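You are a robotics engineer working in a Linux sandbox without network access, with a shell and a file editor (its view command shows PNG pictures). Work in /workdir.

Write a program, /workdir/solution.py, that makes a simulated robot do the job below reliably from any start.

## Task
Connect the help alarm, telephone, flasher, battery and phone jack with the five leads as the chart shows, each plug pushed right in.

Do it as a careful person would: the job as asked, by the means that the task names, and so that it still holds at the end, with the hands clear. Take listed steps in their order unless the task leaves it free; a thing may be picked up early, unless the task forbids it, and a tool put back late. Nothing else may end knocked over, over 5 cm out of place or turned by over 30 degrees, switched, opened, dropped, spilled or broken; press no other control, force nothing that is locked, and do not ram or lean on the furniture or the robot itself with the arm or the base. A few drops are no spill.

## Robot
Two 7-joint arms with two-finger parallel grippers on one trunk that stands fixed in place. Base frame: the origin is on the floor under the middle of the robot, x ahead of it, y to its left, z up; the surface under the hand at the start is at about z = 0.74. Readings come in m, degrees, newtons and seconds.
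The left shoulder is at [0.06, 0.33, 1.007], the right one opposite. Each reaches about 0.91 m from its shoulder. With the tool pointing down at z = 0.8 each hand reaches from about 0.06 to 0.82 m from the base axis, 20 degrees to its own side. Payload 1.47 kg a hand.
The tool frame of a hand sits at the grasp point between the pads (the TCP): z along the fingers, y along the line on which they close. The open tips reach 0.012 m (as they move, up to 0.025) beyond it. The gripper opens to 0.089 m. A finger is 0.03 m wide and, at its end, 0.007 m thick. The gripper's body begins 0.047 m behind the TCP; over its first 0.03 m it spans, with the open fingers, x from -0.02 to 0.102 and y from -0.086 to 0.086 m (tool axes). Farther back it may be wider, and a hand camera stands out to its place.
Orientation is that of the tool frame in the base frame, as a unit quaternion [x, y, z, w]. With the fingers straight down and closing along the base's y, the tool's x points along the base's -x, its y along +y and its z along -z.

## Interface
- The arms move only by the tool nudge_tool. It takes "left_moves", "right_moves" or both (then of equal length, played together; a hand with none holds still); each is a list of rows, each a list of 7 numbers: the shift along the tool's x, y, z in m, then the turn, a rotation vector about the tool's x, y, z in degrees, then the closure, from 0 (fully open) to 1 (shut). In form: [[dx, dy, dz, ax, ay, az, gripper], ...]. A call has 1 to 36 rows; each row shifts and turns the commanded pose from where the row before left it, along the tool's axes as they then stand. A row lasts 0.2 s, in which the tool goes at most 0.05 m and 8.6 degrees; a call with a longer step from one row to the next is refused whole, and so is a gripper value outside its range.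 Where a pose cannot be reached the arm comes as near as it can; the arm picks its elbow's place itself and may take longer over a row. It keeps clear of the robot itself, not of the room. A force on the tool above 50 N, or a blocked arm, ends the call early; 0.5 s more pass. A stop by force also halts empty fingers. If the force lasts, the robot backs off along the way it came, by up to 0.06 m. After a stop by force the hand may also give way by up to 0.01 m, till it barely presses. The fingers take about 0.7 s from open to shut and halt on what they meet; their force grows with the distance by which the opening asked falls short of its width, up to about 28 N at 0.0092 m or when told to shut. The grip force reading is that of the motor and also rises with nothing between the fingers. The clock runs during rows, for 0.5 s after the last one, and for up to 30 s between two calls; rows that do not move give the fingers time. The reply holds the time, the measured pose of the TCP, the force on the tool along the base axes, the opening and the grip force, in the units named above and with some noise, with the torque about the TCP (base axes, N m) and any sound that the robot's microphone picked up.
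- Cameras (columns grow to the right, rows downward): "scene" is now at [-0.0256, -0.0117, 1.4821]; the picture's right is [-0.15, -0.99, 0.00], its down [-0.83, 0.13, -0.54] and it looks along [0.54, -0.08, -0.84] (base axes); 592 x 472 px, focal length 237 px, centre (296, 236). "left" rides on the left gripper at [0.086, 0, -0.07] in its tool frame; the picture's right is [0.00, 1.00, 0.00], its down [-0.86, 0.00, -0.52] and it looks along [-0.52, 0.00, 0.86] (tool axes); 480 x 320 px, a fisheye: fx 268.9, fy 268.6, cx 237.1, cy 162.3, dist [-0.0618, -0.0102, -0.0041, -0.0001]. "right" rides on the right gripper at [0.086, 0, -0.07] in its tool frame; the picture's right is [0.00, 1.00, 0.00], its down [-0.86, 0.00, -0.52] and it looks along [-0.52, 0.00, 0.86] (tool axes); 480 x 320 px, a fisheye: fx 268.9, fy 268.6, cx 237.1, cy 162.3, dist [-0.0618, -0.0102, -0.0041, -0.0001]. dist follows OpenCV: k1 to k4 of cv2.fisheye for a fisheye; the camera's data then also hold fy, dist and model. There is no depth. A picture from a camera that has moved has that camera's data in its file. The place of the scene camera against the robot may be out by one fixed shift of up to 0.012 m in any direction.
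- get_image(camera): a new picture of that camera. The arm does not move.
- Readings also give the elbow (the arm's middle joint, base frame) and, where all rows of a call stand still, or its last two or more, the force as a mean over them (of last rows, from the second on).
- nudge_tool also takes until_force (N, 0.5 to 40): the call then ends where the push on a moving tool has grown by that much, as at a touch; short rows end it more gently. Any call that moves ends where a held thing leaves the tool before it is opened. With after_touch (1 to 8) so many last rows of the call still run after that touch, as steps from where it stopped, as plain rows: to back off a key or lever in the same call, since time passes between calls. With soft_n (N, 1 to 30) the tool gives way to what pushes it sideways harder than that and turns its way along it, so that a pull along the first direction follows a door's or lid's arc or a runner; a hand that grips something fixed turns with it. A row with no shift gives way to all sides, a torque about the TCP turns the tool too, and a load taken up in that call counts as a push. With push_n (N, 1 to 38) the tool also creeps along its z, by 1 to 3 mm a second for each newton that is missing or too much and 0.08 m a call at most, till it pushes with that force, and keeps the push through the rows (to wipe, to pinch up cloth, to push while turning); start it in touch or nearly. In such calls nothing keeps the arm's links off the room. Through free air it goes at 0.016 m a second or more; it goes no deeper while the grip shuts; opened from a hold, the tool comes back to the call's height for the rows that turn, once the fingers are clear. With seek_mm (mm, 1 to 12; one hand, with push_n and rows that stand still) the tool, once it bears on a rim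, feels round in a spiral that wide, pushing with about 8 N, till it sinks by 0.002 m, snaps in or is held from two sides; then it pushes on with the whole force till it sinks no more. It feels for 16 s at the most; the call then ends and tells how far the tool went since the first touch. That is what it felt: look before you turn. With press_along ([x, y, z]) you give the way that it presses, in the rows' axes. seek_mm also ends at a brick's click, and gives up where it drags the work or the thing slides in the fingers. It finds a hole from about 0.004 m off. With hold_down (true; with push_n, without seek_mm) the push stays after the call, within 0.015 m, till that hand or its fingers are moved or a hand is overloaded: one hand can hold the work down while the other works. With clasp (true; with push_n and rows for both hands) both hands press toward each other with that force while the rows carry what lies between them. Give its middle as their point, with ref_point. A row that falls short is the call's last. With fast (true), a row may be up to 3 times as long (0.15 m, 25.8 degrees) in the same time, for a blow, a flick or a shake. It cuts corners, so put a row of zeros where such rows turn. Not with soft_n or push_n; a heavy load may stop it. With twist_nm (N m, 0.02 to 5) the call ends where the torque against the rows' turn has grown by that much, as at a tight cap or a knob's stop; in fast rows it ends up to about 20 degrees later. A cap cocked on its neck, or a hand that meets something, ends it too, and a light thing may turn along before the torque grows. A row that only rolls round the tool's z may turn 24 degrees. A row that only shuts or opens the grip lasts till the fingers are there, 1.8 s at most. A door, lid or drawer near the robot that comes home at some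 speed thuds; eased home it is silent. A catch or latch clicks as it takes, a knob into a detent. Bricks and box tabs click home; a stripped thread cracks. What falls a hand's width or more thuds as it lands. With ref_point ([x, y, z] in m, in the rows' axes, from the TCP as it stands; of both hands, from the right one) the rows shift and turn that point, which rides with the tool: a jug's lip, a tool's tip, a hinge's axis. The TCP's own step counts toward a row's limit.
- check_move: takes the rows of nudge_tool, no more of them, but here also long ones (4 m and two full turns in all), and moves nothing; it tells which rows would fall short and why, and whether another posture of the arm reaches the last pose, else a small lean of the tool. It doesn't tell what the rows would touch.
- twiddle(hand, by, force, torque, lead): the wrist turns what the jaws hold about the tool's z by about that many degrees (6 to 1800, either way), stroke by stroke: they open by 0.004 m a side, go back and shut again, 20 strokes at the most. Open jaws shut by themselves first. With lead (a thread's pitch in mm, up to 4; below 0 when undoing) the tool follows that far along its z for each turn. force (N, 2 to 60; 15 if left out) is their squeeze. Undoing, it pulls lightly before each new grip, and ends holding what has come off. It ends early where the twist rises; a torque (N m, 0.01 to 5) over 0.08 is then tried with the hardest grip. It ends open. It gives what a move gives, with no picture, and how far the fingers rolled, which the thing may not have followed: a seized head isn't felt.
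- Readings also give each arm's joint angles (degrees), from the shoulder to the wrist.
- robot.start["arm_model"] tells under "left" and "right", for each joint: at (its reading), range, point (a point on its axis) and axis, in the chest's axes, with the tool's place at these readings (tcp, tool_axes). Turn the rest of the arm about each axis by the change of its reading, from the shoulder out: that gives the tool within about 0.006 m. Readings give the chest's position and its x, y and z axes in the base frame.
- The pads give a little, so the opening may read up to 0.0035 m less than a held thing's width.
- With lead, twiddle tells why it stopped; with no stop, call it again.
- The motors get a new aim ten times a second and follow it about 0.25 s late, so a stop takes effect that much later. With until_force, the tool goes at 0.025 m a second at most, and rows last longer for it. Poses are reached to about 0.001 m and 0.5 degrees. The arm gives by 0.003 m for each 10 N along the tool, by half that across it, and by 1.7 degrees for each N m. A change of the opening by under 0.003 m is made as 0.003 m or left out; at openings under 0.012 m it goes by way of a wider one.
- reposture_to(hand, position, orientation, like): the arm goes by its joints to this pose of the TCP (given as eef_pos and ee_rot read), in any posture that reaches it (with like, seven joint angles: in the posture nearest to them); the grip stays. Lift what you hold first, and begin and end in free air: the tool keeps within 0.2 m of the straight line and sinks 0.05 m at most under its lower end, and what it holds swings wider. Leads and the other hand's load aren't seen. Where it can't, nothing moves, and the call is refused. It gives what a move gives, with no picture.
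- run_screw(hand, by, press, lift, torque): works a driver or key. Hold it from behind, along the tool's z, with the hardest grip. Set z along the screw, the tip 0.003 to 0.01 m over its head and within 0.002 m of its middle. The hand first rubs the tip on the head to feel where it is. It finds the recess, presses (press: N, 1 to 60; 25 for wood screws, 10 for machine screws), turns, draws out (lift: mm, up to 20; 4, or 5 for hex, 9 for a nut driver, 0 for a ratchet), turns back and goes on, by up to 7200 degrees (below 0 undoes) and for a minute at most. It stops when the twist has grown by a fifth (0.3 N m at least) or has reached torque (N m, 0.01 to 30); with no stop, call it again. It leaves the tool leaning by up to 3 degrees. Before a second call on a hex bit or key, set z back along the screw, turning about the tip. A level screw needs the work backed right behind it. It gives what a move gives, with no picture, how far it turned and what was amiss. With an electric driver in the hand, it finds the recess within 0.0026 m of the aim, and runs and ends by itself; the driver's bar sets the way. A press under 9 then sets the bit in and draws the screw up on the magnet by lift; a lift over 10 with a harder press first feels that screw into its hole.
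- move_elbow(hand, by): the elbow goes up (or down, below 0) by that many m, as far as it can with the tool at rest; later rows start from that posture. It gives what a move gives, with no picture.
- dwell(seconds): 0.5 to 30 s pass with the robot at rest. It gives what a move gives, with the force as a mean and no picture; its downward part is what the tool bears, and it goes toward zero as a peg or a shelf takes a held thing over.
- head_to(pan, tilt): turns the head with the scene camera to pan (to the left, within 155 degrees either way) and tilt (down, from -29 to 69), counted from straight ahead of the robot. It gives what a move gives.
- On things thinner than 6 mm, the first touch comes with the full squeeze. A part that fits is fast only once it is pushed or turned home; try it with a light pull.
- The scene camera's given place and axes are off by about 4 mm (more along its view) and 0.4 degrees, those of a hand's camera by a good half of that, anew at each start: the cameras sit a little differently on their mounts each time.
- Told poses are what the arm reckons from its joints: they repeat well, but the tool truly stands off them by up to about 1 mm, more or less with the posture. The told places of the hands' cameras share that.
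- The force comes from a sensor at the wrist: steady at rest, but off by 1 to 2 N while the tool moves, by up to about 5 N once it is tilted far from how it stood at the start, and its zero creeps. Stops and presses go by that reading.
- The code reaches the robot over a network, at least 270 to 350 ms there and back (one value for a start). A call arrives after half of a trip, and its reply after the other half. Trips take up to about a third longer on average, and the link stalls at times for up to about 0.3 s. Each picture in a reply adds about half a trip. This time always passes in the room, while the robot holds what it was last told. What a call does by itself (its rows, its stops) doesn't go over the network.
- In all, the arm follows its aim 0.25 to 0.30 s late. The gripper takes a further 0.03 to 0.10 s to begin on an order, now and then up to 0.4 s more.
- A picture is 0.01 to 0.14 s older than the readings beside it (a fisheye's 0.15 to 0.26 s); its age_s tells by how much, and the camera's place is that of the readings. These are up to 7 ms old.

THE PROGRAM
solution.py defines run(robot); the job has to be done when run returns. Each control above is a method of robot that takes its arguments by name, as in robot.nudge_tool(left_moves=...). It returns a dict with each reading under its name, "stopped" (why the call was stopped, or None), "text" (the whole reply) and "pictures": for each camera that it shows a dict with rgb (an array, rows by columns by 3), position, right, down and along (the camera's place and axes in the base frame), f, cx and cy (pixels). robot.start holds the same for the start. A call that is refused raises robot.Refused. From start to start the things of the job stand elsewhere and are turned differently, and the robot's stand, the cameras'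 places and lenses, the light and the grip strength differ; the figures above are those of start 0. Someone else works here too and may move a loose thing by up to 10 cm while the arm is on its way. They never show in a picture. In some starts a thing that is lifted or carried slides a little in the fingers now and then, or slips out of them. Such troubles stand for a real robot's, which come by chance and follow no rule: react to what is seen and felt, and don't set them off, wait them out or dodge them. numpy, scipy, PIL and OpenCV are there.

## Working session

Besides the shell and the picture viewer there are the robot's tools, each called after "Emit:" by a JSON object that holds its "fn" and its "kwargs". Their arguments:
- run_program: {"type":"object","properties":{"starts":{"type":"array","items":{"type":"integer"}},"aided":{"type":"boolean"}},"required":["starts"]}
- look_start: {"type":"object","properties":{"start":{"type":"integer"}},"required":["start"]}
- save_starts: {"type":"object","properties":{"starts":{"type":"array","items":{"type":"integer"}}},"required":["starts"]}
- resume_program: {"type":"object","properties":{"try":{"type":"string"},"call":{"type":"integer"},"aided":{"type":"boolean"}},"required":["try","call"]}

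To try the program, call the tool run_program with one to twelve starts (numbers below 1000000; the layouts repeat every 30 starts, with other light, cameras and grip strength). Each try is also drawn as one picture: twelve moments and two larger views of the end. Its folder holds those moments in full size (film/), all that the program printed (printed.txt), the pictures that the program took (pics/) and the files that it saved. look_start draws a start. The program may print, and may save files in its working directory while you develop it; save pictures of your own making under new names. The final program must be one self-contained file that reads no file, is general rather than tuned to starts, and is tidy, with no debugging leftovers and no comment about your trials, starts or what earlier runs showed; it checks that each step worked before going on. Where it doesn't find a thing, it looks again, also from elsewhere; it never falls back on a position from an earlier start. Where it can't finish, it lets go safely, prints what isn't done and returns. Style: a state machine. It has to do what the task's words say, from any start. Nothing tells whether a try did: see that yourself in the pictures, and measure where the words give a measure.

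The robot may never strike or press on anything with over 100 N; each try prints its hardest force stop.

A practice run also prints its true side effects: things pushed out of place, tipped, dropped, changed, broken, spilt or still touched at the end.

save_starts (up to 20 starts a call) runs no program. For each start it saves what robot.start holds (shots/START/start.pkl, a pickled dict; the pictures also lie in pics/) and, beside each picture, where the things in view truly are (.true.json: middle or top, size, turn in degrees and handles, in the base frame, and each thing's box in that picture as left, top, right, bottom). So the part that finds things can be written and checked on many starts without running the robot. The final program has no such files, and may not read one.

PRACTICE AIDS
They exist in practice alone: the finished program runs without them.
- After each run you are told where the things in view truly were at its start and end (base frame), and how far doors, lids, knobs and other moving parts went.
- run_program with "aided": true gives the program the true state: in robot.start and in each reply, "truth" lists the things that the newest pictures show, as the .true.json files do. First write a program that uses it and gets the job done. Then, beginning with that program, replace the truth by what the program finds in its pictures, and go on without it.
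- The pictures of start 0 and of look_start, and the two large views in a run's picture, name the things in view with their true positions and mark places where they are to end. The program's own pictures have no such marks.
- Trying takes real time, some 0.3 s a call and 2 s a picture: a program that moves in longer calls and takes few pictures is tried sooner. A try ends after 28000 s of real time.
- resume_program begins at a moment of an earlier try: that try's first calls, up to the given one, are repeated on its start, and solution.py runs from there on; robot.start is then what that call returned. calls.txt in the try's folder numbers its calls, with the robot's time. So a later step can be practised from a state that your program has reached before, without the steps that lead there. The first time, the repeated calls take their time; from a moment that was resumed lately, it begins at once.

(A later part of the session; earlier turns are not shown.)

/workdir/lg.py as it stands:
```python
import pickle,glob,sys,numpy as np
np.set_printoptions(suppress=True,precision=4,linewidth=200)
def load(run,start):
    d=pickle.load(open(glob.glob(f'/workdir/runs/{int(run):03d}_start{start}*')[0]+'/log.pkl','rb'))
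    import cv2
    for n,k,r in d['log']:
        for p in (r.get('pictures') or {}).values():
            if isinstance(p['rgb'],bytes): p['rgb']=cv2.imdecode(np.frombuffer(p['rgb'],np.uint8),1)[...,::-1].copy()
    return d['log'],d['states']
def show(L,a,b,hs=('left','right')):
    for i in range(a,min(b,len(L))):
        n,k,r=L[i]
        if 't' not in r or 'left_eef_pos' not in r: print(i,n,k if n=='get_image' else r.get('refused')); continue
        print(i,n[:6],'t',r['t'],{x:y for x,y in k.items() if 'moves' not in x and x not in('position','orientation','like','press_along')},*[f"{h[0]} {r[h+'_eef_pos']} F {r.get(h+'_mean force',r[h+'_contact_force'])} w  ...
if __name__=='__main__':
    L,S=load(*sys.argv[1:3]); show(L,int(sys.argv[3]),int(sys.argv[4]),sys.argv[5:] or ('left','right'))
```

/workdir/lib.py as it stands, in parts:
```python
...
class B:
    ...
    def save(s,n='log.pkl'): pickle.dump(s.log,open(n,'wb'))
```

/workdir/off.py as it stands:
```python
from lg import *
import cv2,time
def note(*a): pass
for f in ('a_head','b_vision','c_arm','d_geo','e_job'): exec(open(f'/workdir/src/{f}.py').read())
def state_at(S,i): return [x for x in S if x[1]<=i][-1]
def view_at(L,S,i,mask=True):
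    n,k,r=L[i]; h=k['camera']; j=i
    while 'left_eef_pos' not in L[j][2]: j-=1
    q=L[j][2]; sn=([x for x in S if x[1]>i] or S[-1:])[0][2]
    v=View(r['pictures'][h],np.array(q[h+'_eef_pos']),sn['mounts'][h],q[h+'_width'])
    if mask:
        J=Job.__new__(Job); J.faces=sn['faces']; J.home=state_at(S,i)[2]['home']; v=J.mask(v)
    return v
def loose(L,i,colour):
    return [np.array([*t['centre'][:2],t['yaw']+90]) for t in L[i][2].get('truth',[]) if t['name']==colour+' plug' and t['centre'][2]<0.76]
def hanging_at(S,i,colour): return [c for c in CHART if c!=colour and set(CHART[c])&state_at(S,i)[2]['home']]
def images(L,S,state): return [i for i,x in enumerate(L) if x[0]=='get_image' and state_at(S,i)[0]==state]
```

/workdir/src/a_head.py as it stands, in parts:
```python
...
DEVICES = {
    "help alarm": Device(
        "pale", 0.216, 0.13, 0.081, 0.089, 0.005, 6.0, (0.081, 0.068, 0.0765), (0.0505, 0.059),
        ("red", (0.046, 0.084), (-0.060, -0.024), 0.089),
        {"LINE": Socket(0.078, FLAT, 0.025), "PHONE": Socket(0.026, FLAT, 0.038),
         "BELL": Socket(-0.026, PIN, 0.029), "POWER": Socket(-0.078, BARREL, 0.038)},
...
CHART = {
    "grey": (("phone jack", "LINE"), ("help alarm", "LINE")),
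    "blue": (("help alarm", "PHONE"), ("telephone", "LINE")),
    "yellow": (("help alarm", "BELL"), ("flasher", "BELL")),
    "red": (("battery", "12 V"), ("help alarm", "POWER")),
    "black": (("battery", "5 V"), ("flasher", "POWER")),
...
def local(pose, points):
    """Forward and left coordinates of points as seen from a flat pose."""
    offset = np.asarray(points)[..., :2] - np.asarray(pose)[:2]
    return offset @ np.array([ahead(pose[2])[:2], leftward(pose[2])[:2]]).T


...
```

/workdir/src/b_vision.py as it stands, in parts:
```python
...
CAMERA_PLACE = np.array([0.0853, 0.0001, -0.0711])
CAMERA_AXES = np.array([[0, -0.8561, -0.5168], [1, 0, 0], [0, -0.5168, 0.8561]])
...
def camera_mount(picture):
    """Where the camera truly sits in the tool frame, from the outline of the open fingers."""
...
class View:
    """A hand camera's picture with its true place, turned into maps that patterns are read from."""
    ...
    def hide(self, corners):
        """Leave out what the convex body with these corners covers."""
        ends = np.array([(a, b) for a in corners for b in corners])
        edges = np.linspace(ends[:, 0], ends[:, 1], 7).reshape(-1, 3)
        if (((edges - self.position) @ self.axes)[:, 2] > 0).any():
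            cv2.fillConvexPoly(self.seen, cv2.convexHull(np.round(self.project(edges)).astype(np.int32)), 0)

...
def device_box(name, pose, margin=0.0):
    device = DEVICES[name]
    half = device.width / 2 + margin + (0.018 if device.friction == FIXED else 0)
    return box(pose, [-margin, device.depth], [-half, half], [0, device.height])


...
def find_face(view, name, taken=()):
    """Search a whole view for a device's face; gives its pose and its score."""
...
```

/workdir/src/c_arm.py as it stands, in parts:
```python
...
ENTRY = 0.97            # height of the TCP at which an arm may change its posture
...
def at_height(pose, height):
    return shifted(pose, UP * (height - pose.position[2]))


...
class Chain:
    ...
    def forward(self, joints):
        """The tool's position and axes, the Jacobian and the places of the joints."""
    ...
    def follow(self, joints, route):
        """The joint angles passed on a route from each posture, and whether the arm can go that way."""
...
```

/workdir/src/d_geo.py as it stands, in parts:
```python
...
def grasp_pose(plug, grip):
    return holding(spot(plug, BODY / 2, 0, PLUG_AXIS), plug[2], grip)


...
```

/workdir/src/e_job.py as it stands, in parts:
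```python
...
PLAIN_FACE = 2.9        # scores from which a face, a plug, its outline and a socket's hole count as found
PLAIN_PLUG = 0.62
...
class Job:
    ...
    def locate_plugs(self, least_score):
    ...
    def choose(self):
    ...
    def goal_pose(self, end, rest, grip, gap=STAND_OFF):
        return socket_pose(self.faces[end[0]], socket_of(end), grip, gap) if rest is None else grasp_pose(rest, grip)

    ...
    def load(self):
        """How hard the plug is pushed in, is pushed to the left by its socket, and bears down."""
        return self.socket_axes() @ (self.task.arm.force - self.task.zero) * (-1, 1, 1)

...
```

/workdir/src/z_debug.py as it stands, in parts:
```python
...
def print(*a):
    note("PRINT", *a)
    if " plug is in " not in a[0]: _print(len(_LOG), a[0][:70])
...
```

```bash
cd /workdir; cat > pv.py <<'EOF'
from off import *
import json,glob,os
from PIL import Image
def pic(run,st,name):
    d='/workdir/runs/%03d_start%d/pics/%s'%(run,st,name)
    p=json.load(open(d+'.json')); p['rgb']=np.array(Image.open(d+'.png').convert('RGB')); return p
def pview(p,mount=None,opening=0.089):
    axes=np.array([p['right'],p['down'],p['along']],float).T; tool=axes@CAMERA_AXES.T
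    tcp=np.array(p['position'])-tool@CAMERA_PLACE
    return View(p,tcp,CAMERA_PLACE if mount is None else mount,opening)
EOF
cat > t1.py <<'EOF'
from pv import *
np.set_printoptions(suppress=True,precision=4)
M={h:camera_mount(pic(38,297,n)) for h,n in (('left','006_left'),('right','005_right'))}
print(M)
for names in (['005_right','006_left'],['015_left','016_right'],['057_right','058_left']):
    V=[pview(pic(38,297,n),M[n[4:]][0]) for n in names]
    for name in DEVICES:
        f=[find_face(v,name) for v in V]; print(names,name,f)
        b=max(f,key=lambda x:x[1])
        if b[1]>PLAIN_FACE:
            for v in V: v.hide(device_box(name,b[0]))
L,S=load(31,177); print(S[2][2]['faces'])
EOF
OMP_NUM_THREADS=1 python3 t1.py; python3 - <<'EOF'
from PIL import Image
d='/workdir/runs/038_start297/pics/'
ims=[Image.open(d+n+'.png').convert('RGB') for n in ('006_left','015_left','058_left','010_left')]
W=Image.new('RGB',(1440,960))
for i,m in enumerate(ims): W.paste(m.resize((720,480),Image.LANCZOS),(720*(i%2),480*(i//2)))
W.save('/workdir/tmp.png')
EOF
```

```text
{'left': (array([ 0.0834,  0.0016, -0.0699]), np.float32(0.7797563)), 'right': (array([ 0.0851,  0.0007, -0.0692]), np.float32(0.76480705))}
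['005_right', '006_left'] help alarm [(array([ 0.5887,  0.2139, 17.8   ]), np.float32(3.29671)), (array([ 0.5894,  0.2118, 17.98  ]), np.float32(3.6540222))]
['005_right', '006_left'] battery [(array([0.6124, 0.0154, 7.12  ]), np.float32(3.8490036)), (array([0.6142, 0.0126, 7.22  ]), np.float32(3.6197772))]
['005_right', '006_left'] flasher [(array([ 0.6387, -0.1369, 12.42  ]), np.float32(3.7387326)), (array([ 0.6409, -0.1408, 12.28  ]), np.float32(3.1773558))]
['005_right', '006_left'] telephone [(array([  0.9286,   0.6544, -49.8   ]), np.float32(2.1999493)), (array([ 0.5151,  0.4233, 12.7   ]), np.float32(3.7907972))]
['005_right', '006_left'] phone jack [(array([ 0.5181, -0.4089, 49.3   ]), np.float32(2.0306063)), (array([ 0.5013,  0.5265, 40.94  ]), np.float32(3.0730784))]
['015_left', '016_right'] help alarm [(array([ 0.59  ,  0.2113, 17.9   ]), np.float32(3.3466382)), (array([ 0.5878,  0.2128, 17.68  ]), np.float32(3.4237905))]
['015_left', '016_right'] battery [(array([0.6152, 0.0121, 6.92  ]), np.float32(3.3776474)), (array([0.6114, 0.0154, 7.32  ]), np.float32(3.7898905))]
['015_left', '016_right'] flasher [(array([ 0.5235,  0.4001, 12.9   ]), np.float32(2.5033169)), (array([ 0.6376, -0.1369, 12.16  ]), np.float32(3.6830568))]
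['015_left', '016_right'] telephone [(array([ 0.5155,  0.4225, 12.42  ]), np.float32(3.8366008)), (array([ 0.5144,  0.4254, 12.14  ]), np.float32(3.4375017))]
['015_left', '016_right'] phone jack [(array([ 0.4835,  0.5641, 12.64  ]), np.float32(3.8446045)), (array([  0.5363,  -0.4721, -71.04  ]), np.float32(2.1992998))]
['057_right', '058_left'] help alarm [(array([ 0.5881,  0.213 , 17.9   ]), np.float32(3.5596306)), (array([ 0.5904,  0.2111, 17.92  ]), np.float32(3.4349658))]
['057_right', '058_left'] battery [(array([0.6118, 0.0151, 7.18  ]), np.float32(3.9070492)), (array([0.6157, 0.0115, 7.44  ]), np.float32(3.553244))]
['057_right', '058_left'] flasher [(array([ 0.6379, -0.136 , 12.96  ]), np.float32(3.3132443)), (array([ 0.5232,  0.4008, 12.9   ]), np.float32(2.5574725))]
['057_right', '058_left'] telephone [(array([ 0.5142,  0.4248, 12.84  ]), np.float32(3.4226534)), (array([ 0.5157,  0.4225, 12.98  ]), np.float32(3.9337854))]
['057_right', '058_left'] phone jack [(array([  0.7637,   0.1533, -40.96  ]), np.float32(2.0656781)), (array([ 0.4835,  0.5638, 12.38  ]), np.float32(3.7507958))]
{'help alarm': array([ 0.5887,  0.2115, 17.78  ]), 'battery': array([0.6135, 0.0132, 7.02  ]), 'flasher': array([ 0.6394, -0.1391, 12.54  ]), 'telephone': array([ 0.5152,  0.4233, 12.12  ]), 'phone jack': array([ 0.4844,  0.5625, 11.8   ])}
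```

View /workdir/tmp.png

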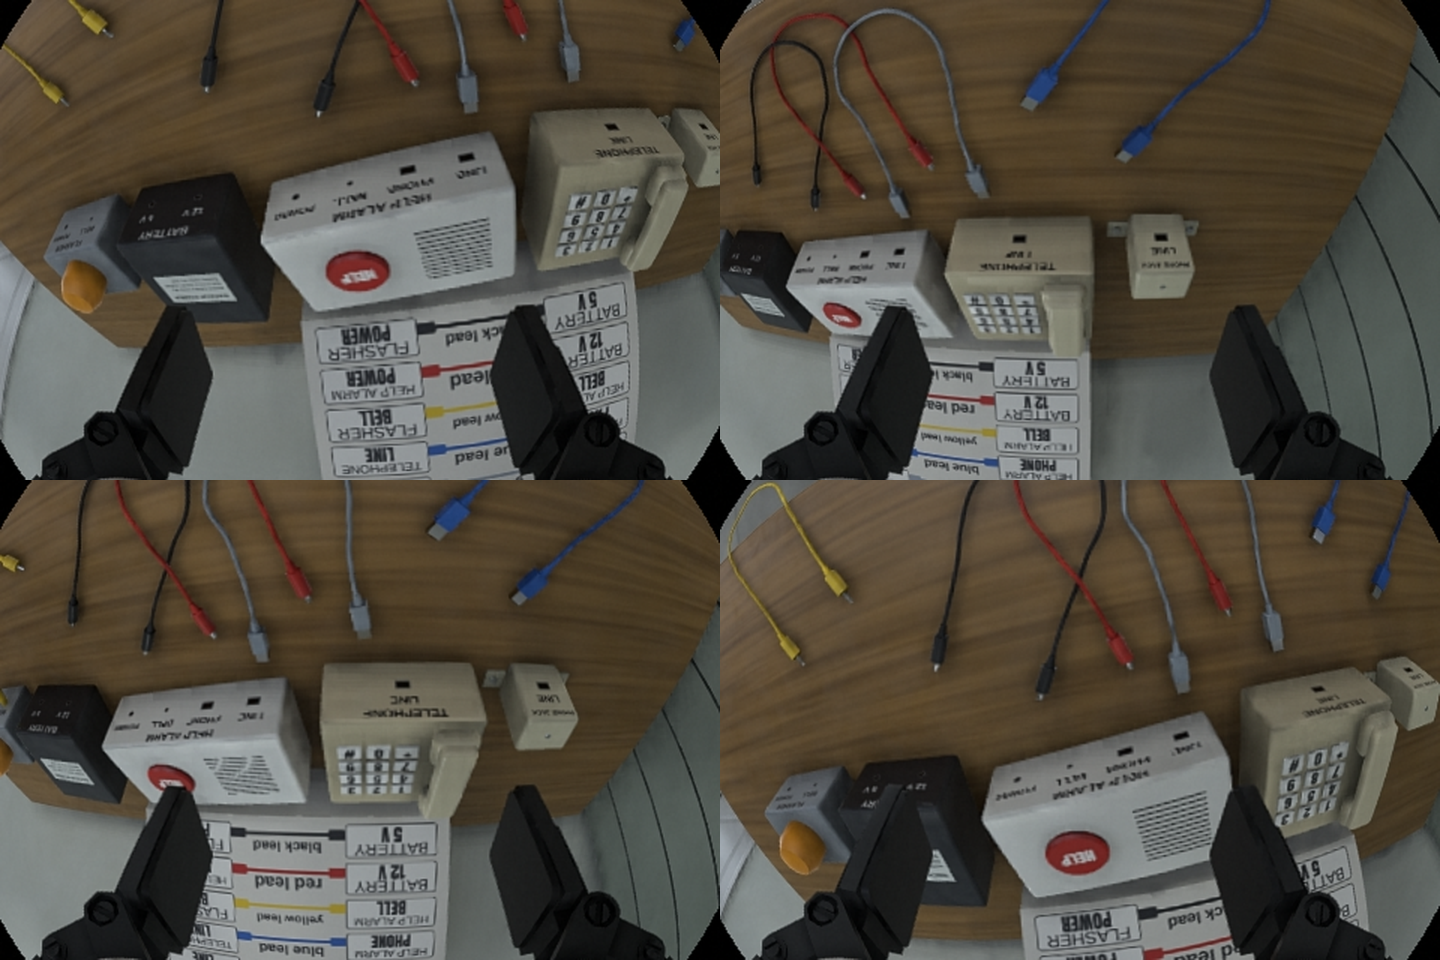

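```bash
cd /workdir; cat > t2.py <<'EOF'
import re,glob,numpy as np,collections
S=collections.defaultdict(list); F=collections.defaultdict(list)
for f in sorted(glob.glob('runs/03[0-7]_start*/notes.txt')):
    first=set()
    for l in open(f):
        m=re.match(r'  (\d+) face (help alarm|battery|flasher|telephone|phone jack) (\[.*\]|None) (\S+)',l)
        if m and m[3]!='None':
            if m[2] not in first:
                F[m[2]].append((float(m[4]),f[5:-10],m[3]))
                if float(m[4])>=2.9: first.add(m[2])
            else: S[m[2]].append(float(m[4]))
for k,v in S.items():
    v=np.array(v); print(k,len(v),np.percentile(v,[0,1,5,25,50]).round(2),[(t,int((v<t).sum())) for t in (2.9,3.2,3.4)])
for k,v in F.items(): print(k,len(v),sorted(v)[:8])
EOF
python3 t2.py; cat runs/038_start271/printed.txt; ls runs | grep -E "start(1|31|61|91|121|151|181|211|241)$"
```

```text
help alarm 391 [2.96 3.06 3.12 3.23 3.31] [(2.9, 0), (3.2, 55), (3.4, 266)]
battery 391 [3.43 3.45 3.5  3.61 3.69] [(2.9, 0), (3.2, 0), (3.4, 0)]
flasher 391 [2.63 2.69 2.92 3.08 3.25] [(2.9, 17), (3.2, 176), (3.4, 352)]
telephone 391 [3.35 3.41 3.6  3.72 3.77] [(2.9, 0), (3.2, 0), (3.4, 3)]
phone jack 391 [3.42 3.45 3.52 3.62 3.67] [(2.9, 0), (3.2, 0), (3.4, 0)]
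help alarm 29 [(3.18, '031_start159', '[ 0.7144  0.0272 -7.4   ]'), (3.24, '030_start188', '[ 0.5912  0.0462 11.64  ]'), (3.27, '031_start169', '[  0.6781   0.0305 -10.22  ]'), (3.28, '035_start178', '[ 0.7035  0.0507 16.74  ]'), (3.3, '036_start178', '[ 0.7036  0.0497 16.86  ]'), (3.3, '037_start264', '[ 0.5762 -0.0272 -3.68  ]'), (3.3, '037_start268', '[ 0.7045  0.0458 17.32  ]'), (3.34, '031_start152', '[0.5135 0.1367 4.22  ]')]
battery 29 [(3.41, '031_start173', '[ 0.5066 -0.2378  3.2   ]'), (3.45, '033_start164', '[ 0.5938 -0.2044 -3.2   ]'), (3.49, '034_start164', '[ 0.5935 -0.2046 -2.96  ]'), (3.54, '031_start152', '[ 0.5342 -0.0632 10.1   ]'), (3.54, '031_start169', '[  0.6323  -0.1642 -11.98  ]'), (3.54, '037_start268', '[ 0.7245 -0.1444 12.86  ]'), (3.56, '030_start188', '[ 0.6218 -0.1595  9.56  ]'), (3.57, '031_start159', '[  0.6612  -0.1681 -17.1   ]')]
flasher 29 [(3.07, '031_start173', '[ 0.5012 -0.3905 -3.68  ]'), (3.24, '037_start247', '[ 0.6386 -0.3483 -4.08  ]'), (3.28, '037_start240', '[ 0.6186 -0.3775  6.02  ]'), (3.31, '037_start268', '[ 0.7657 -0.3057 10.    ]'), (3.33, '034_start164', '[ 0.5906 -0.3634  2.86  ]'), (3.34, '030_start188', '[ 0.646  -0.3156  9.44  ]'), (3.35, '033_start164', '[ 0.5907 -0.3648  3.34  ]'), (3.36, '031_start176', '[ 0.5009 -0.4365 -4.34  ]')]
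telephone 29 [(3.24, '031_start152', '[0.4781 0.345  7.6   ]'), (3.3, '037_start247', '[0.6915 0.2128 9.98  ]'), (3.52, '031_start153', '[  0.7231   0.2309 -16.16  ]'), (3.6, '031_start169', '[  0.74     0.2328 -13.    ]'), (3.62, '031_start177', '[ 0.5152  0.4233 12.12  ]'), (3.64, '037_start261', '[  0.7393   0.2081 -12.18  ]'), (3.66, '031_start162', '[ 0.7267  0.2033 -6.54  ]'), (3.68, '037_start244', '[0.6591 0.2146 8.84  ]')]
phone jack 29 [(2.96, '031_start177', '[ 0.4844  0.5625 11.8   ]'), (3.1, '031_start152', '[0.4879 0.4944 2.06  ]'), (3.26, '031_start159', '[  0.7463   0.3866 -13.96  ]'), (3.46, '037_start247', '[ 0.6964  0.3697 -4.62  ]'), (3.49, '037_start260', '[0.5211 0.3686 6.26  ]'), (3.5, '031_start153', '[  0.7492   0.3737 -13.12  ]'), (3.57, '031_start162', '[  0.776    0.3393 -13.56  ]'), (3.57, '031_start169', '[ 0.7721  0.3747 -9.96  ]')]
the grey plug is in LINE of the help alarm
HOVER: reposture_to was refused: it found no way there; nothing moved
the yellow plug is in BELL of the flasher
PICK: the fingers do not hold the black plug alone (0.0164 m)
PICK: the fingers do not hold the black plug alone (0.0164 m)
the black plug is in POWER of the flasher
the yellow plug is in BELL of the help alarm
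the black plug is in 5 V of the battery
the red plug is in 12 V of the battery
the red plug is in POWER of the help alarm
the blue plug is in PHONE of the help alarm
CARRY: the left hand did not get where it was sent (stopped in row 5 (left hand): the arm was blocked (forearm on something outside); the commanded pose is now the measured one)
the grey plug is in LINE of the phone jack
the blue plug is in LINE of the telephone
009_start31
010_start31
011_start31
027_start121
028_start151
031_start181
```

```bash
cd /workdir; cat > t3.py <<'EOF'
from pv import *
np.set_printoptions(suppress=True,precision=3)
fs=sorted(glob.glob('runs/038_start271/pics/*.json'),key=lambda f:int(os.path.basename(f).split('_')[0]))
for f in fs[-42:]:
    p=json.load(open(f)); axes=np.array([p['right'],p['down'],p['along']],float).T; tool=axes@CAMERA_AXES.T
    tcp=np.array(p['position'])-tool@CAMERA_PLACE
    print(os.path.basename(f)[:-5],tcp,round(np.degrees(np.arctan2(-tool[1,0],-tool[0,0]))))
L,S=load(31,181); print(S[2][2]['faces'],S[2][2]['row'])
EOF
python3 t3.py; tail -150 runs/038_start271/calls.txt | awk '{printf "%s:%s:%s ", $1,$2,substr($4,1,3)}'; ls runs/038_start271/film; cat rj.py
```

```text
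405_right [ 0.417 -0.183  0.999] 9
410_left [0.37  0.247 0.843] 9
413_left [0.372 0.247 0.768] 8
418_left [0.493 0.045 0.798] 5
425_left [0.493 0.045 0.798] 5
446_left [0.359 0.192 1.001] 9
447_right [ 0.418 -0.183  1.   ] 8
449_left [0.359 0.191 1.   ] 9
450_right [ 0.416 -0.183  0.998] 9
454_left [0.368 0.329 0.844] 76
457_left [0.371 0.331 0.768] 76
468_right [ 0.417 -0.184  1.   ] 9
469_left [0.36  0.192 1.   ] 9
471_right [ 0.417 -0.183  0.999] 9
472_left [0.36  0.192 1.   ] 9
476_left [0.454 0.184 0.841] 14
479_left [0.453 0.186 0.767] 13
508_right [ 0.417 -0.183  0.999] 9
509_left [0.359 0.193 1.   ] 9
511_right [ 0.417 -0.183  0.999] 9
512_left [0.359 0.193 1.001] 9
517_left [0.445 0.374 0.843] 53
520_left [0.449 0.372 0.768] 53
535_left [0.359 0.192 1.   ] 9
536_right [ 0.417 -0.182  1.   ] 9
538_left [0.359 0.193 1.   ] 9
539_right [ 0.417 -0.183  0.999] 9
544_left [0.453 0.161 0.842] -21
548_left [0.451 0.161 0.768] -17
552_left [0.448 0.379 0.798] 7
570_right [ 0.417 -0.184  1.   ] 9
571_left [0.359 0.192 1.   ] 9
573_right [ 0.417 -0.183  0.999] 9
574_left [0.36  0.192 1.001] 9
578_left [0.435 0.235 0.843] 40
582_left [0.437 0.236 0.768] 41
586_left [0.469 0.209 0.797] 13
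594_left [0.469 0.208 0.798] 13
615_right [ 0.418 -0.184  1.   ] 9
616_left [0.359 0.191 1.   ] 9
618_right [ 0.416 -0.184  0.998] 9
619_left [0.359 0.192 1.   ] 9
{'help alarm': array([0.55 , 0.024, 4.8  ]), 'battery': array([ 0.584, -0.176, 11.28 ]), 'flasher': array([ 0.61 , -0.325,  8.7  ]), 'telephone': array([ 0.525,  0.219, 12.68 ]), 'phone jack': array([0.506, 0.386, 8.34 ])} [0.558 0.03  8.343]
412:970.2:nud 413:971.7:rep 414:973.7:nud 415:974.0:get 416:974.6:get 417:976.8:nud 418:977.1:get 419:977.6:get 420:982.4:rep 421:984.0:nud 422:987.6:nud 423:987.9:get 424:992.3:nud 425:995.0:nud 426:995.2:get 427:997.1:nud 428:999.5:nud 429:1005.7:nud 430:1006.8:rep 431:1008.0:rep 432:1009.3:rep 433:1010.6:rep 434:1011.8:rep 435:1013.1:rep 436:1014.3:rep 437:1015.6:rep 438:1019.8:nud 439:1021.0:rep 440:1022.3:rep 441:1023.6:rep 442:1025.0:rep 443:1026.3:rep 444:1027.6:rep 445:1028.8:rep 446:1030.1:rep 447:1036.8:nud 448:1039.7:nud 449:1042.0:nud 450:1043.6:nud 451:1053.0:nud 452:1055.3:rep 453:1057.3:nud 454:1057.7:get 455:1058.1:get 456:1060.4:nud 457:1060.7:get 458:1061.2:get 459:1074.3:rep 460:1075.9:nud 461:1079.5:nud 462:1079.8:get 463:1084.1:nud 464:1086.5:nud 465:1086.8:get 466:1088.7:nud 467:1091.1:nud 468:1096.5:nud 469:1097.8:rep 470:1098.9:rep 471:1103.3:nud 472:1104.5:rep 473:1108.8:nud 474:1111.5:nud 475:1113.8:nud 476:1115.6:nud 477:1124.8:nud 478:1127.2:rep 479:1129.2:nud 480:1129.5:get 481:1130.1:get 482:1132.3:nud 483:1132.6:get 484:1133.1:get 485:1142.5:rep 486:1144.1:nud 487:1147.6:nud 488:1148.0:get 489:1152.5:nud 490:1154.9:nud 491:1156.7:nud 492:1157.1:get 493:1159.1:nud 494:1161.4:nud 495:1173.8:nud 496:1174.2:get 497:1176.4:nud 498:1178.5:nud 499:1179.9:nud 500:1181.3:nud 501:1182.8:nud 502:1184.2:nud 503:1185.7:nud 504:1187.1:nud 505:1188.5:nud 506:1189.9:nud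 507:1191.5:nud 508:1193.2:nud 509:1194.7:nud 510:1202.8:nud 511:1209.6:rep 512:1211.6:nud 513:1211.9:get 514:1212.4:get 515:1214.6:nud 516:1214.9:get 517:1215.4:get 518:1218.2:rep 519:1219.8:nud 520:1223.3:nud 521:1223.6:get 522:1228.1:nud 523:1230.6:nud 524:1232.4:nud 525:1232.7:get 526:1234.8:nud 527:1237.1:nud 528:1242.9:nud 529:1243.2:get 530:1246.2:rep 531:1249.6:nud 532:1252.0:nud 533:1254.0:nud 534:1255.7:nud 535:1257.1:nud 536:1258.6:nud 537:1258.8:get 538:1260.9:nud 539:1262.7:nud 540:1264.1:nud 541:1265.5:nud 542:1267.1:nud 543:1268.5:nud 544:1269.9:nud 545:1271.4:nud 546:1272.9:nud 547:1274.3:nud 548:1275.9:nud 549:1277.6:nud 550:1279.0:nud 551:1281.0:nud 552:1284.6:nud 553:1292.8:nud 554:1295.3:rep 555:1297.1:rep 556:1298.8:nud 557:1299.1:get 558:1299.6:get 559:1301.8:nud 560:1302.1:get 561:1302.6:get 00_0s.png
01_43s.png
02_77s.png
03_127s.png
04_183s.png
05_280s.png
06_450s.png
07_627s.png
08_822s.png
09_970s.png
10_1142s.png
11_1303s.png
from off import *
import types
def job_at(L,S,i):
    """the job as it stood at the CHOOSE at call i"""
    k=[n for n,x in enumerate(S) if x[0]=='choose' and x[1]==i][0]; sn=S[k][2]; a=S[k-1][1]
    J=Job(types.SimpleNamespace(start=L[0][2])); j=i-1
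    while 'left_eef_pos' not in L[j][2]: j-=1
    J.rig.readings=L[j][2]; J.faces=sn['faces']; J.row=J.rig.left.chain.row=J.rig.right.chain.row=sn['row']
    J.home=set(sn['home']); J.pushed=set(J.home)
    J.idx=[n for n in range(a,i) if L[n][0]=='get_image']
    J.views=[view_at(L,S,n,False) for n in J.idx]
    J.locate_plugs(PLAIN_PLUG)
    return J
```

```bash
cd /workdir; cat > t4.py <<'EOF'
from pv import *
import types
np.set_printoptions(suppress=True,precision=3,linewidth=200)
L,S=load(31,181)
J=Job(types.SimpleNamespace(start=L[0][2])); J.faces=S[2][2]['faces']; J.row=J.rig.left.chain.row=J.rig.right.chain.row=S[2][2]['row']
J.home={e for c in CHART for e in CHART[c]}-{('phone jack','LINE'),('telephone','LINE')}; J.pushed=set(J.home)
J.views=[pview(pic(38,271,n)) for n in ('468_right','469_left','471_right','472_left')]
J.locate_plugs(PLAIN_PLUG); print(J.plugs)
J.choose(); t=J.task; print(t.colour,t.rest,t.grip,t.arm.name,t.cost)
ch=t.arm.chain
def show(j):
    p,ax,_,pts=ch.forward(np.array(j)[None]); print(np.degrees(j).round(),p[0],'elbow',pts[3][0],local(J.row,pts[3][0]),'wrist',pts[5][0],local(J.row,pts[5][0]))
show(t.joints)
j=t.joints; last=at_height(grasp_pose(t.hold,t.grip),ENTRY)
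for pose,jj in t.swings:
    j=ch.follow(j[None],[last,pose])[0][-1,0]; show(j); show(jj); j=jj; last=pose
j=ch.follow(j[None],[last,J.goal_pose(t.end,t.rest,t.grip)])[0][-1,0]; show(j)
print(np.degrees(ch.limits).T)
EOF
OMP_NUM_THREADS=1 python3 t4.py; grep -l "forearm" runs/0[2-3]*/notes.txt runs/03*/printed.txt; grep -h "swing" runs/03*/notes.txt | head -30
```

```text
{'grey': [array([ 0.459,  0.185, 13.2  ])], 'blue': [array([ 0.442,  0.24 , 37.2  ])], 'yellow': [], 'red': [], 'black': []}
grey None Grip(pitch=2, along=0.0, gap=0.001, opening=0.031) left 2.961906487598049
[  58.  -13.  -35.  128.  -10.   61. -138.] [0.453 0.184 0.97 ] elbow [0.072 0.368 1.302] [-0.432  0.405] wrist [0.378 0.218 1.215] [-0.151  0.212]
[  57.    1.  -44.  144.    0.   33. -157.] [0.453 0.249 0.818] elbow [0.115 0.313 1.299] [-0.397  0.344] wrist [0.37  0.262 1.063] [-0.152  0.257]
[ 107.  -13.  -96.  143.  -24.   36. -139.] [0.453 0.249 0.818] elbow [0.131 0.384 1.291] [-0.371  0.412] wrist [0.379 0.285 1.063] [-0.14   0.278]
[  92.  -15.  -91.  144.  -26.   36. -148.] [0.454 0.313 0.819] elbow [0.115 0.405 1.29 ] [-0.384  0.435] wrist [0.375 0.341 1.063] [-0.136  0.334]
[  92.  -13.  -91.  145.  -24.   36. -150.] [0.454 0.313 0.819] elbow [0.114 0.397 1.292] [-0.386  0.428] wrist [0.374 0.339 1.063] [-0.137  0.332]
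[  96.  -16. -106.  144.  -30.   33. -157.] [0.454 0.378 0.796] elbow [0.121 0.421 1.284] [-0.376  0.45 ] wrist [0.372 0.397 1.04 ] [-0.13  0.39]
[[-175. -116. -175.   -3. -175.  -95. -175.]
 [ 175.  118.  175.  181.  175.  178.  175.]]
runs/022_start50/notes.txt
runs/031_start181/notes.txt
runs/037_start260/notes.txt
runs/038_start271/printed.txt
  590 ! swing [ 1.  1. -0.  0. -2. -1.  1.]
  592 ! swing [ 0.  1. -0. -0. -0. -0.  0.]
  614 ! swing [-3.  1.  3. -0. -1.  1.  1.]
  617 ! swing [-0. -0.  0.  0. -0.  0.  0.]
  104 ! swing [-1. -0.  1. -0.  1.  0. -1.]
  107 ! swing [ 1.  1. -1.  0. -1. -0.  1.]
  416 ! swing [-2. -0.  2.  0.  0. -0. -0.]
  420 ! swing [-0.  0.  0.  0. -1.  0.  1.]
  31 ! swing [ 1. -0. -1. -0.  0. -0.  0.]
  32 ! swing [ 0. -0. -0. -0.  0. -0. -0.]
  492 ! swing [-57.  13.  59.   1.  22.  -2. -16.]
  501 ! swing [-47.  13.  48.   1.  23.  -3. -17.]
  582 ! swing [-1.  0.  1.  0. -1. -0.  1.]
  583 ! swing [-0.  2.  1.  0.  3. -1. -2.]
  396 ! swing [-43.   7.  45.   1.  14.  -2. -11.]
  405 ! swing [-37.  10.  39.   1.  22.  -3. -16.]
  262 ! swing [ 2.  0. -2.  0.  1. -0. -1.]
  265 ! swing [-1. -0.  1. -0. -1.  0.  2.]
  302 ! swing [ 1. -1. -1.  0.  1. -1. -1.]
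  303 ! swing [-0.  1.  1. -0. -1.  1.  1.]
  253 ! swing [-0. -0.  0. -0. -0. -0. -1.]
  254 ! swing [-0. -1.  0.  0. -1. -1.  1.]
  340 ! swing [-0.  1. -0. -0. -1. -0.  0.]
  342 ! swing [-0.  0.  0. -0. -0.  0.  0.]
  364 ! swing [-3.  1.  3. -0. -1.  0.  1.]
  367 ! swing [-1.  0.  1.  0. -0.  0. -0.]
  353 ! swing [-0. -1.  0. -0.  1.  0. -1.]
  355 ! swing [ 0. -1. -0.  0.  1.  0. -1.]
  378 ! swing [-0.  0.  0. -0. -1.  0.  0.]
  379 ! swing [-2.  2.  2. -0. -3.  1.  2.]
```

View /workdir/runs/038_start271/film/09_970s.png

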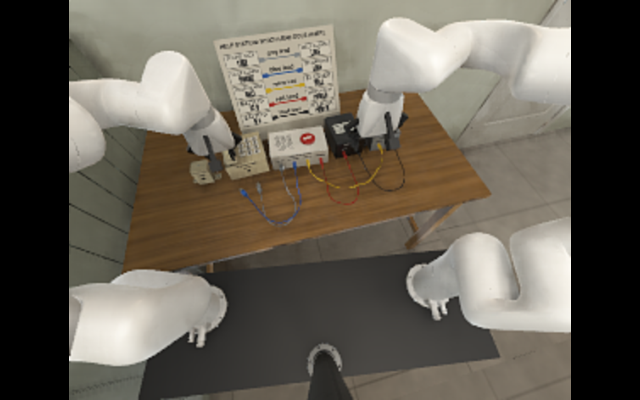

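```bash
cd /workdir; grep -n -B6 -A3 "forearm" runs/031_start181/notes.txt runs/037_start260/notes.txt | cut -c1-260; grep -E "swing \[ *-?[0-9][0-9]" runs/03*/notes.txt runs/02*/notes.txt | cut -c1-120
```

```text
runs/031_start181/notes.txt-517-PICK call 480 t 1094 real 2655 
runs/031_start181/notes.txt-518-  481 centre [-0.4  0.3] 0.0000 0.87 1.00
runs/031_start181/notes.txt-519-  482 grip 0.0148 -0.0000
runs/031_start181/notes.txt-520-CARRY call 482 t 1096 real 2660 
runs/031_start181/notes.txt-521-  492 ! swing [-57.  13.  59.   1.  22.  -2. -16.]
runs/031_start181/notes.txt-522-  501 ! swing [-47.  13.  48.   1.  23.  -3. -17.]
runs/031_start181/notes.txt:523:  502 ! nudge_tool stopped in row 3 (left hand): the arm was blocked (forearm on something outside); the commanded pose is now the measured one None
runs/031_start181/notes.txt:524:  502 PRINT CARRY: the left hand did not get where it was sent (stopped in row 3 (left hand): the arm was blocked (forearm on something outside); the commanded pose is now the measured one)
runs/031_start181/notes.txt-525-RECOVER call 502 t 1135 real 2780 
runs/031_start181/notes.txt-526-SURVEY call 506 t 1152 real 2820 
runs/031_start181/notes.txt-527-  513 face help alarm [0.557 0.021 7.3  ] 3.17
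--
runs/037_start260/notes.txt-470-CARRY call 435 t 1023 real 2407 
runs/037_start260/notes.txt-471-  445 ! swing [-4. -0.  4.  0. -0. -0.  0.]
runs/037_start260/notes.txt-472-  454 ! swing [-70.   9.  72.   1.  20.  -2. -14.]
runs/037_start260/notes.txt-473-  455 ! nudge_tool stopped in row 3 (left hand): the arm was blocked; the commanded pose is now the measured one None
runs/037_start260/notes.txt-474-  455 PRINT CARRY: the left hand did not get where it was sent (stopped in row 3 (left hand): the arm was blocked; the commanded pose is now the measured one)
runs/037_start260/notes.txt-475-RECOVER call 455 t 1061 real 2532 
runs/037_start260/notes.txt:476:  457 ! nudge_tool stopped in row 7 (left hand): the arm was blocked (forearm on something outside); the commanded pose is now the measured one None
runs/037_start260/notes.txt:477:  459 ! nudge_tool stopped in row 6 (left hand): the arm was blocked (forearm on something outside); the commanded pose is now the measured one None
runs/037_start260/notes.txt-478-  459 ! clinging
runs/037_start260/notes.txt-479-SURVEY call 462 t 1086 real 2587 
runs/037_start260/notes.txt-480-  469 face help alarm [ 0.556   0.0078 12.44  ] 3.21
runs/031_start181/notes.txt:  492 ! swing [-57.  13.  59.   1.  22.  -2. -16.]
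runs/031_start181/notes.txt:  501 ! swing [-47.  13.  48.   1.  23.  -3. -17.]
runs/031_start218/notes.txt:  396 ! swing [-43.   7.  45.   1.  14.  -2. -11.]
runs/031_start218/notes.txt:  405 ! swing [-37.  10.  39.   1.  22.  -3. -16.]
runs/037_start260/notes.txt:  454 ! swing [-70.   9.  72.   1.  20.  -2. -14.]
runs/037_start260/notes.txt:  509 ! swing [ 53. -13. -51.   1.  22.  -2. -16.]
runs/037_start260/notes.txt:  518 ! swing [ 49. -14. -48.   1.  24.  -3. -17.]
runs/029_start170/notes.txt:  471 ! swing [-59.  10.  61.   1.  19.  -2. -14.]
runs/029_start170/notes.txt:  480 ! swing [-45.   9.  47.   1.  19.  -2. -13.]
runs/029_start188/notes.txt:  373 ! swing [-53.   9.  55.   1.  18.  -2. -13.]
runs/029_start188/notes.txt:  382 ! swing [-47.  12.  49.   1.  24.  -4. -18.]
```

```bash
cd /workdir; cat > t5.py <<'EOF'
from off import *
import types,sys
np.set_printoptions(suppress=True,precision=3,linewidth=200)
for run,st,a,b in ((31,181,482,503),(37,260,435,462),(37,260,500,520)):
    L,S=load(run,st); row=state_at(S,a)[2]['row']; print(run,st,row)
    for i in range(a,b):
        n,k,r=L[i]
        if 'left_eef_pos' in r: print(i,n[:3],np.round(k.get('like',[])),np.round(r['left_joint angles']),np.array(r['left_eef_pos']),local(row,r['left_elbow']))
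EOF
python3 t5.py
```

```text
31 181 [0.558 0.03  8.32 ]
482 nud [] [  56.   11.  -32.  144.   11.   25. -154.] [0.434 0.18  0.771] [-0.381  0.291]
483 nud [] [  51.    2.  -39.  144.    0.   33. -158.] [0.454 0.248 0.819] [-0.396  0.344]
484 rep [  65.   -2.  -53.  144.   -5.   34. -154.] [  51.    2.  -39.  144.    0.   33. -158.] [0.454 0.248 0.819] [-0.396  0.344]
485 rep [  65.   -2.  -53.  144.   -5.   34. -154.] [  51.    2.  -39.  144.    0.   33. -158.] [0.454 0.248 0.819] [-0.396  0.344]
486 rep [  65.   -2.  -53.  144.   -5.   34. -154.] [  51.    2.  -39.  144.    0.   33. -158.] [0.454 0.248 0.819] [-0.396  0.344]
487 rep [  65.   -2.  -53.  144.   -5.   34. -154.] [  51.    2.  -39.  144.    0.   33. -158.] [0.454 0.248 0.819] [-0.396  0.344]
488 rep [  65.   -2.  -53.  144.   -5.   34. -154.] [  51.    2.  -39.  144.    0.   33. -158.] [0.454 0.248 0.819] [-0.396  0.344]
489 rep [  65.   -2.  -53.  144.   -5.   34. -154.] [  51.    2.  -39.  144.    0.   33. -158.] [0.454 0.248 0.819] [-0.396  0.344]
490 rep [  65.   -2.  -53.  144.   -5.   34. -154.] [  51.    2.  -39.  144.    0.   33. -158.] [0.454 0.248 0.819] [-0.396  0.344]
491 rep [  65.   -2.  -53.  144.   -5.   34. -154.] [  51.    2.  -39.  144.    0.   33. -158.] [0.454 0.248 0.819] [-0.396  0.344]
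492 nud [] [  45.   -0.  -43.  146.   -1.   33. -168.] [0.455 0.313 0.818] [-0.398  0.36 ]
493 rep [  59.   -4.  -57.  145.   -8.   34. -162.] [  45.   -0.  -43.  146.   -1.   33. -168.] [0.455 0.313 0.818] [-0.398  0.36 ]
494 rep [  59.   -4.  -57.  145.   -8.   34. -162.] [  45.   -0.  -43.  146.   -1.   33. -168.] [0.455 0.313 0.818] [-0.398  0.36 ]
495 rep [  59.   -4.  -57.  145.   -8.   34. -162.] [  45.   -0.  -43.  146.   -1.   33. -168.] [0.455 0.313 0.818] [-0.398  0.36 ]
496 rep [  59.   -4.  -57.  145.   -8.   34. -162.] [  45.   -0.  -43.  146.   -1.   33. -168.] [0.455 0.313 0.818] [-0.398  0.36 ]
497 rep [  59.   -4.  -57.  145.   -8.   34. -162.] [  45.   -0.  -43.  146.   -1.   33. -168.] [0.455 0.313 0.818] [-0.398  0.36 ]
498 rep [  59.   -4.  -57.  145.   -8.   34. -162.] [  45.   -0.  -43.  146.   -1.   33. -168.] [0.455 0.313 0.818] [-0.398  0.36 ]
499 rep [  59.   -4.  -57.  145.   -8.   34. -162.] [  45.   -0.  -43.  146.   -1.   33. -168.] [0.455 0.313 0.818] [-0.398  0.36 ]
500 rep [  59.   -4.  -57.  145.   -8.   34. -162.] [  45.   -0.  -43.  146.   -1.   33. -168.] [0.455 0.313 0.818] [-0.398  0.36 ]
501 nud [] [  89.  -32.  -90.  142.  -49.   46. -137.] [0.456 0.337 0.821] [-0.378  0.515]
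502 nud [] [  99.  -32. -104.  142.  -55.   41. -133.] [0.456 0.337 0.779] [-0.35   0.512]
37 260 [0.56  0.011 6.316]
435 nud [] [  36.   10.  -12.  146.   -5.   19. -142.] [0.445 0.173 0.773] [-0.381  0.314]
436 nud [] [  30.    2.  -17.  145.   -4.   26. -158.] [0.468 0.239 0.818] [-0.405  0.35 ]
437 rep [  34.    2.  -21.  145.   -3.   27. -158.] [  30.    2.  -17.  145.   -4.   26. -158.] [0.468 0.239 0.818] [-0.405  0.35 ]
438 rep [  34.    2.  -21.  145.   -3.   27. -158.] [  30.    2.  -17.  145.   -4.   26. -158.] [0.468 0.239 0.818] [-0.405  0.35 ]
439 rep [  34.    2.  -21.  145.   -3.   27. -158.] [  30.    2.  -17.  145.   -4.   26. -158.] [0.468 0.239 0.818] [-0.405  0.35 ]
440 rep [  34.    2.  -21.  145.   -3.   27. -158.] [  30.    2.  -17.  145.   -4.   26. -158.] [0.468 0.239 0.818] [-0.405  0.35 ]
441 rep [  34.    2.  -21.  145.   -3.   27. -158.] [  30.    2.  -17.  145.   -4.   26. -158.] [0.468 0.239 0.818] [-0.405  0.35 ]
442 rep [  34.    2.  -21.  145.   -3.   27. -158.] [  30.    2.  -17.  145.   -4.   26. -158.] [0.468 0.239 0.818] [-0.405  0.35 ]
443 rep [  34.    2.  -21.  145.   -3.   27. -158.] [  30.    2.  -17.  145.   -4.   26. -158.] [0.468 0.239 0.818] [-0.405  0.35 ]
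444 rep [  34.    2.  -21.  145.   -3.   27. -158.] [  30.    2.  -17.  145.   -4.   26. -158.] [0.468 0.239 0.818] [-0.405  0.35 ]
445 nud [] [  25.    0.  -20.  147.   -2.   26. -168.] [0.468 0.301 0.819] [-0.411  0.362]
446 rep [  39.   -2.  -35.  147.   -6.   26. -165.] [  25.    0.  -20.  147.   -2.   26. -168.] [0.468 0.301 0.819] [-0.411  0.362]
447 rep [  39.   -2.  -35.  147.   -6.   26. -165.] [  25.    0.  -20.  147.   -2.   26. -168.] [0.468 0.301 0.819] [-0.411  0.362]
448 rep [  39.   -2.  -35.  147.   -6.   26. -165.] [  25.    0.  -20.  147.   -2.   26. -168.] [0.468 0.301 0.819] [-0.411  0.362]
449 rep [  39.   -2.  -35.  147.   -6.   26. -165.] [  25.    0.  -20.  147.   -2.   26. -168.] [0.468 0.301 0.819] [-0.411  0.362]
450 rep [  39.   -2.  -35.  147.   -6.   26. -165.] [  25.    0.  -20.  147.   -2.   26. -168.] [0.468 0.301 0.819] [-0.411  0.362]
451 rep [  39.   -2.  -35.  147.   -6.   26. -165.] [  25.    0.  -20.  147.   -2.   26. -168.] [0.468 0.301 0.819] [-0.411  0.362]
452 rep [  39.   -2.  -35.  147.   -6.   26. -165.] [  25.    0.  -20.  147.   -2.   26. -168.] [0.468 0.301 0.819] [-0.411  0.362]
453 rep [  39.   -2.  -35.  147.   -6.   26. -165.] [  25.    0.  -20.  147.   -2.   26. -168.] [0.468 0.301 0.819] [-0.411  0.362]
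454 nud [] [  87.  -33.  -91.  143.  -55.   42. -138.] [0.468 0.347 0.82 ] [-0.401  0.531]
455 nud [] [  97.  -33. -104.  143.  -62.   37. -133.] [0.467 0.347 0.781] [-0.375  0.527]
456 nud [] [ 101.  -32. -109.  143.  -63.   34. -133.] [0.469 0.35  0.77 ] [-0.364  0.517]
457 nud [] [ 101.  -32. -109.  143.  -63.   34. -133.] [0.469 0.35  0.77 ] [-0.364  0.517]
458 nud [] [  69.  -34.  -65.  138.  -41.   58. -146.] [0.469 0.349 0.927] [-0.453  0.524]
459 nud [] [  69.  -34.  -65.  138.  -41.   58. -146.] [0.469 0.349 0.927] [-0.453  0.524]
460 nud [] [  77.  -29.  -72.  132.  -39.   56. -150.] [0.499 0.353 0.927] [-0.428  0.506]
461 nud [] [  74.  -31.  -66.  128.  -37.   63. -150.] [0.499 0.352 0.97 ] [-0.439  0.513]
37 260 [0.56  0.012 6.218]
500 nud [] [ -35.   -1.   41.  146.   -0.   33. -150.] [0.448 0.291 0.819] [-0.417  0.357]
501 rep [ -50.    2.   55.  146.   -6.   34. -145.] [ -35.   -1.   41.  146.   -0.   33. -150.] [0.448 0.291 0.819] [-0.417  0.357]
502 rep [ -50.    2.   55.  146.   -6.   34. -145.] [ -35.   -1.   41.  146.   -0.   33. -150.] [0.448 0.291 0.819] [-0.417  0.357]
503 rep [ -50.    2.   55.  146.   -6.   34. -145.] [ -35.   -1.   41.  146.   -0.   33. -150.] [0.448 0.291 0.819] [-0.417  0.357]
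504 rep [ -50.    2.   55.  146.   -6.   34. -145.] [ -35.   -1.   41.  146.   -0.   33. -150.] [0.448 0.291 0.819] [-0.417  0.357]
505 rep [ -50.    2.   55.  146.   -6.   34. -145.] [ -35.   -1.   41.  146.   -0.   33. -150.] [0.448 0.291 0.819] [-0.417  0.357]
506 rep [ -50.    2.   55.  146.   -6.   34. -145.] [ -35.   -1.   41.  146.   -0.   33. -150.] [0.448 0.291 0.819] [-0.417  0.357]
507 rep [ -50.    2.   55.  146.   -6.   34. -145.] [ -35.   -1.   41.  146.   -0.   33. -150.] [0.448 0.291 0.819] [-0.417  0.357]
508 rep [ -50.    2.   55.  146.   -6.   34. -145.] [ -35.   -1.   41.  146.   -0.   33. -150.] [0.448 0.291 0.819] [-0.417  0.357]
509 nud [] [ -38.    1.   38.  144.   -2.   33. -163.] [0.459 0.328 0.819] [-0.407  0.367]
510 rep [ -52.    5.   52.  144.   -9.   34. -158.] [ -38.    1.   38.  144.   -2.   33. -163.] [0.459 0.328 0.819] [-0.407  0.367]
511 rep [ -52.    5.   52.  144.   -9.   34. -158.] [ -38.    1.   38.  144.   -2.   33. -163.] [0.459 0.328 0.819] [-0.407  0.367]
512 rep [ -52.    5.   52.  144.   -9.   34. -158.] [ -38.    1.   38.  144.   -2.   33. -163.] [0.459 0.328 0.819] [-0.407  0.367]
513 rep [ -52.    5.   52.  144.   -9.   34. -158.] [ -38.    1.   38.  144.   -2.   33. -163.] [0.459 0.328 0.819] [-0.407  0.367]
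514 rep [ -52.    5.   52.  144.   -9.   34. -158.] [ -38.    1.   38.  144.   -2.   33. -163.] [0.459 0.328 0.819] [-0.407  0.367]
515 rep [ -52.    5.   52.  144.   -9.   34. -158.] [ -38.    1.   38.  144.   -2.   33. -163.] [0.459 0.328 0.819] [-0.407  0.367]
516 rep [ -52.    5.   52.  144.   -9.   34. -158.] [ -38.    1.   38.  144.   -2.   33. -163.] [0.459 0.328 0.819] [-0.407  0.367]
517 rep [ -52.    5.   52.  144.   -9.   34. -158.] [ -38.    1.   38.  144.   -2.   33. -163.] [0.459 0.328 0.819] [-0.407  0.367]
518 nud [] [ -46.    8.   41.  142.  -11.   30. -170.] [0.47  0.364 0.796] [-0.378  0.397]
```

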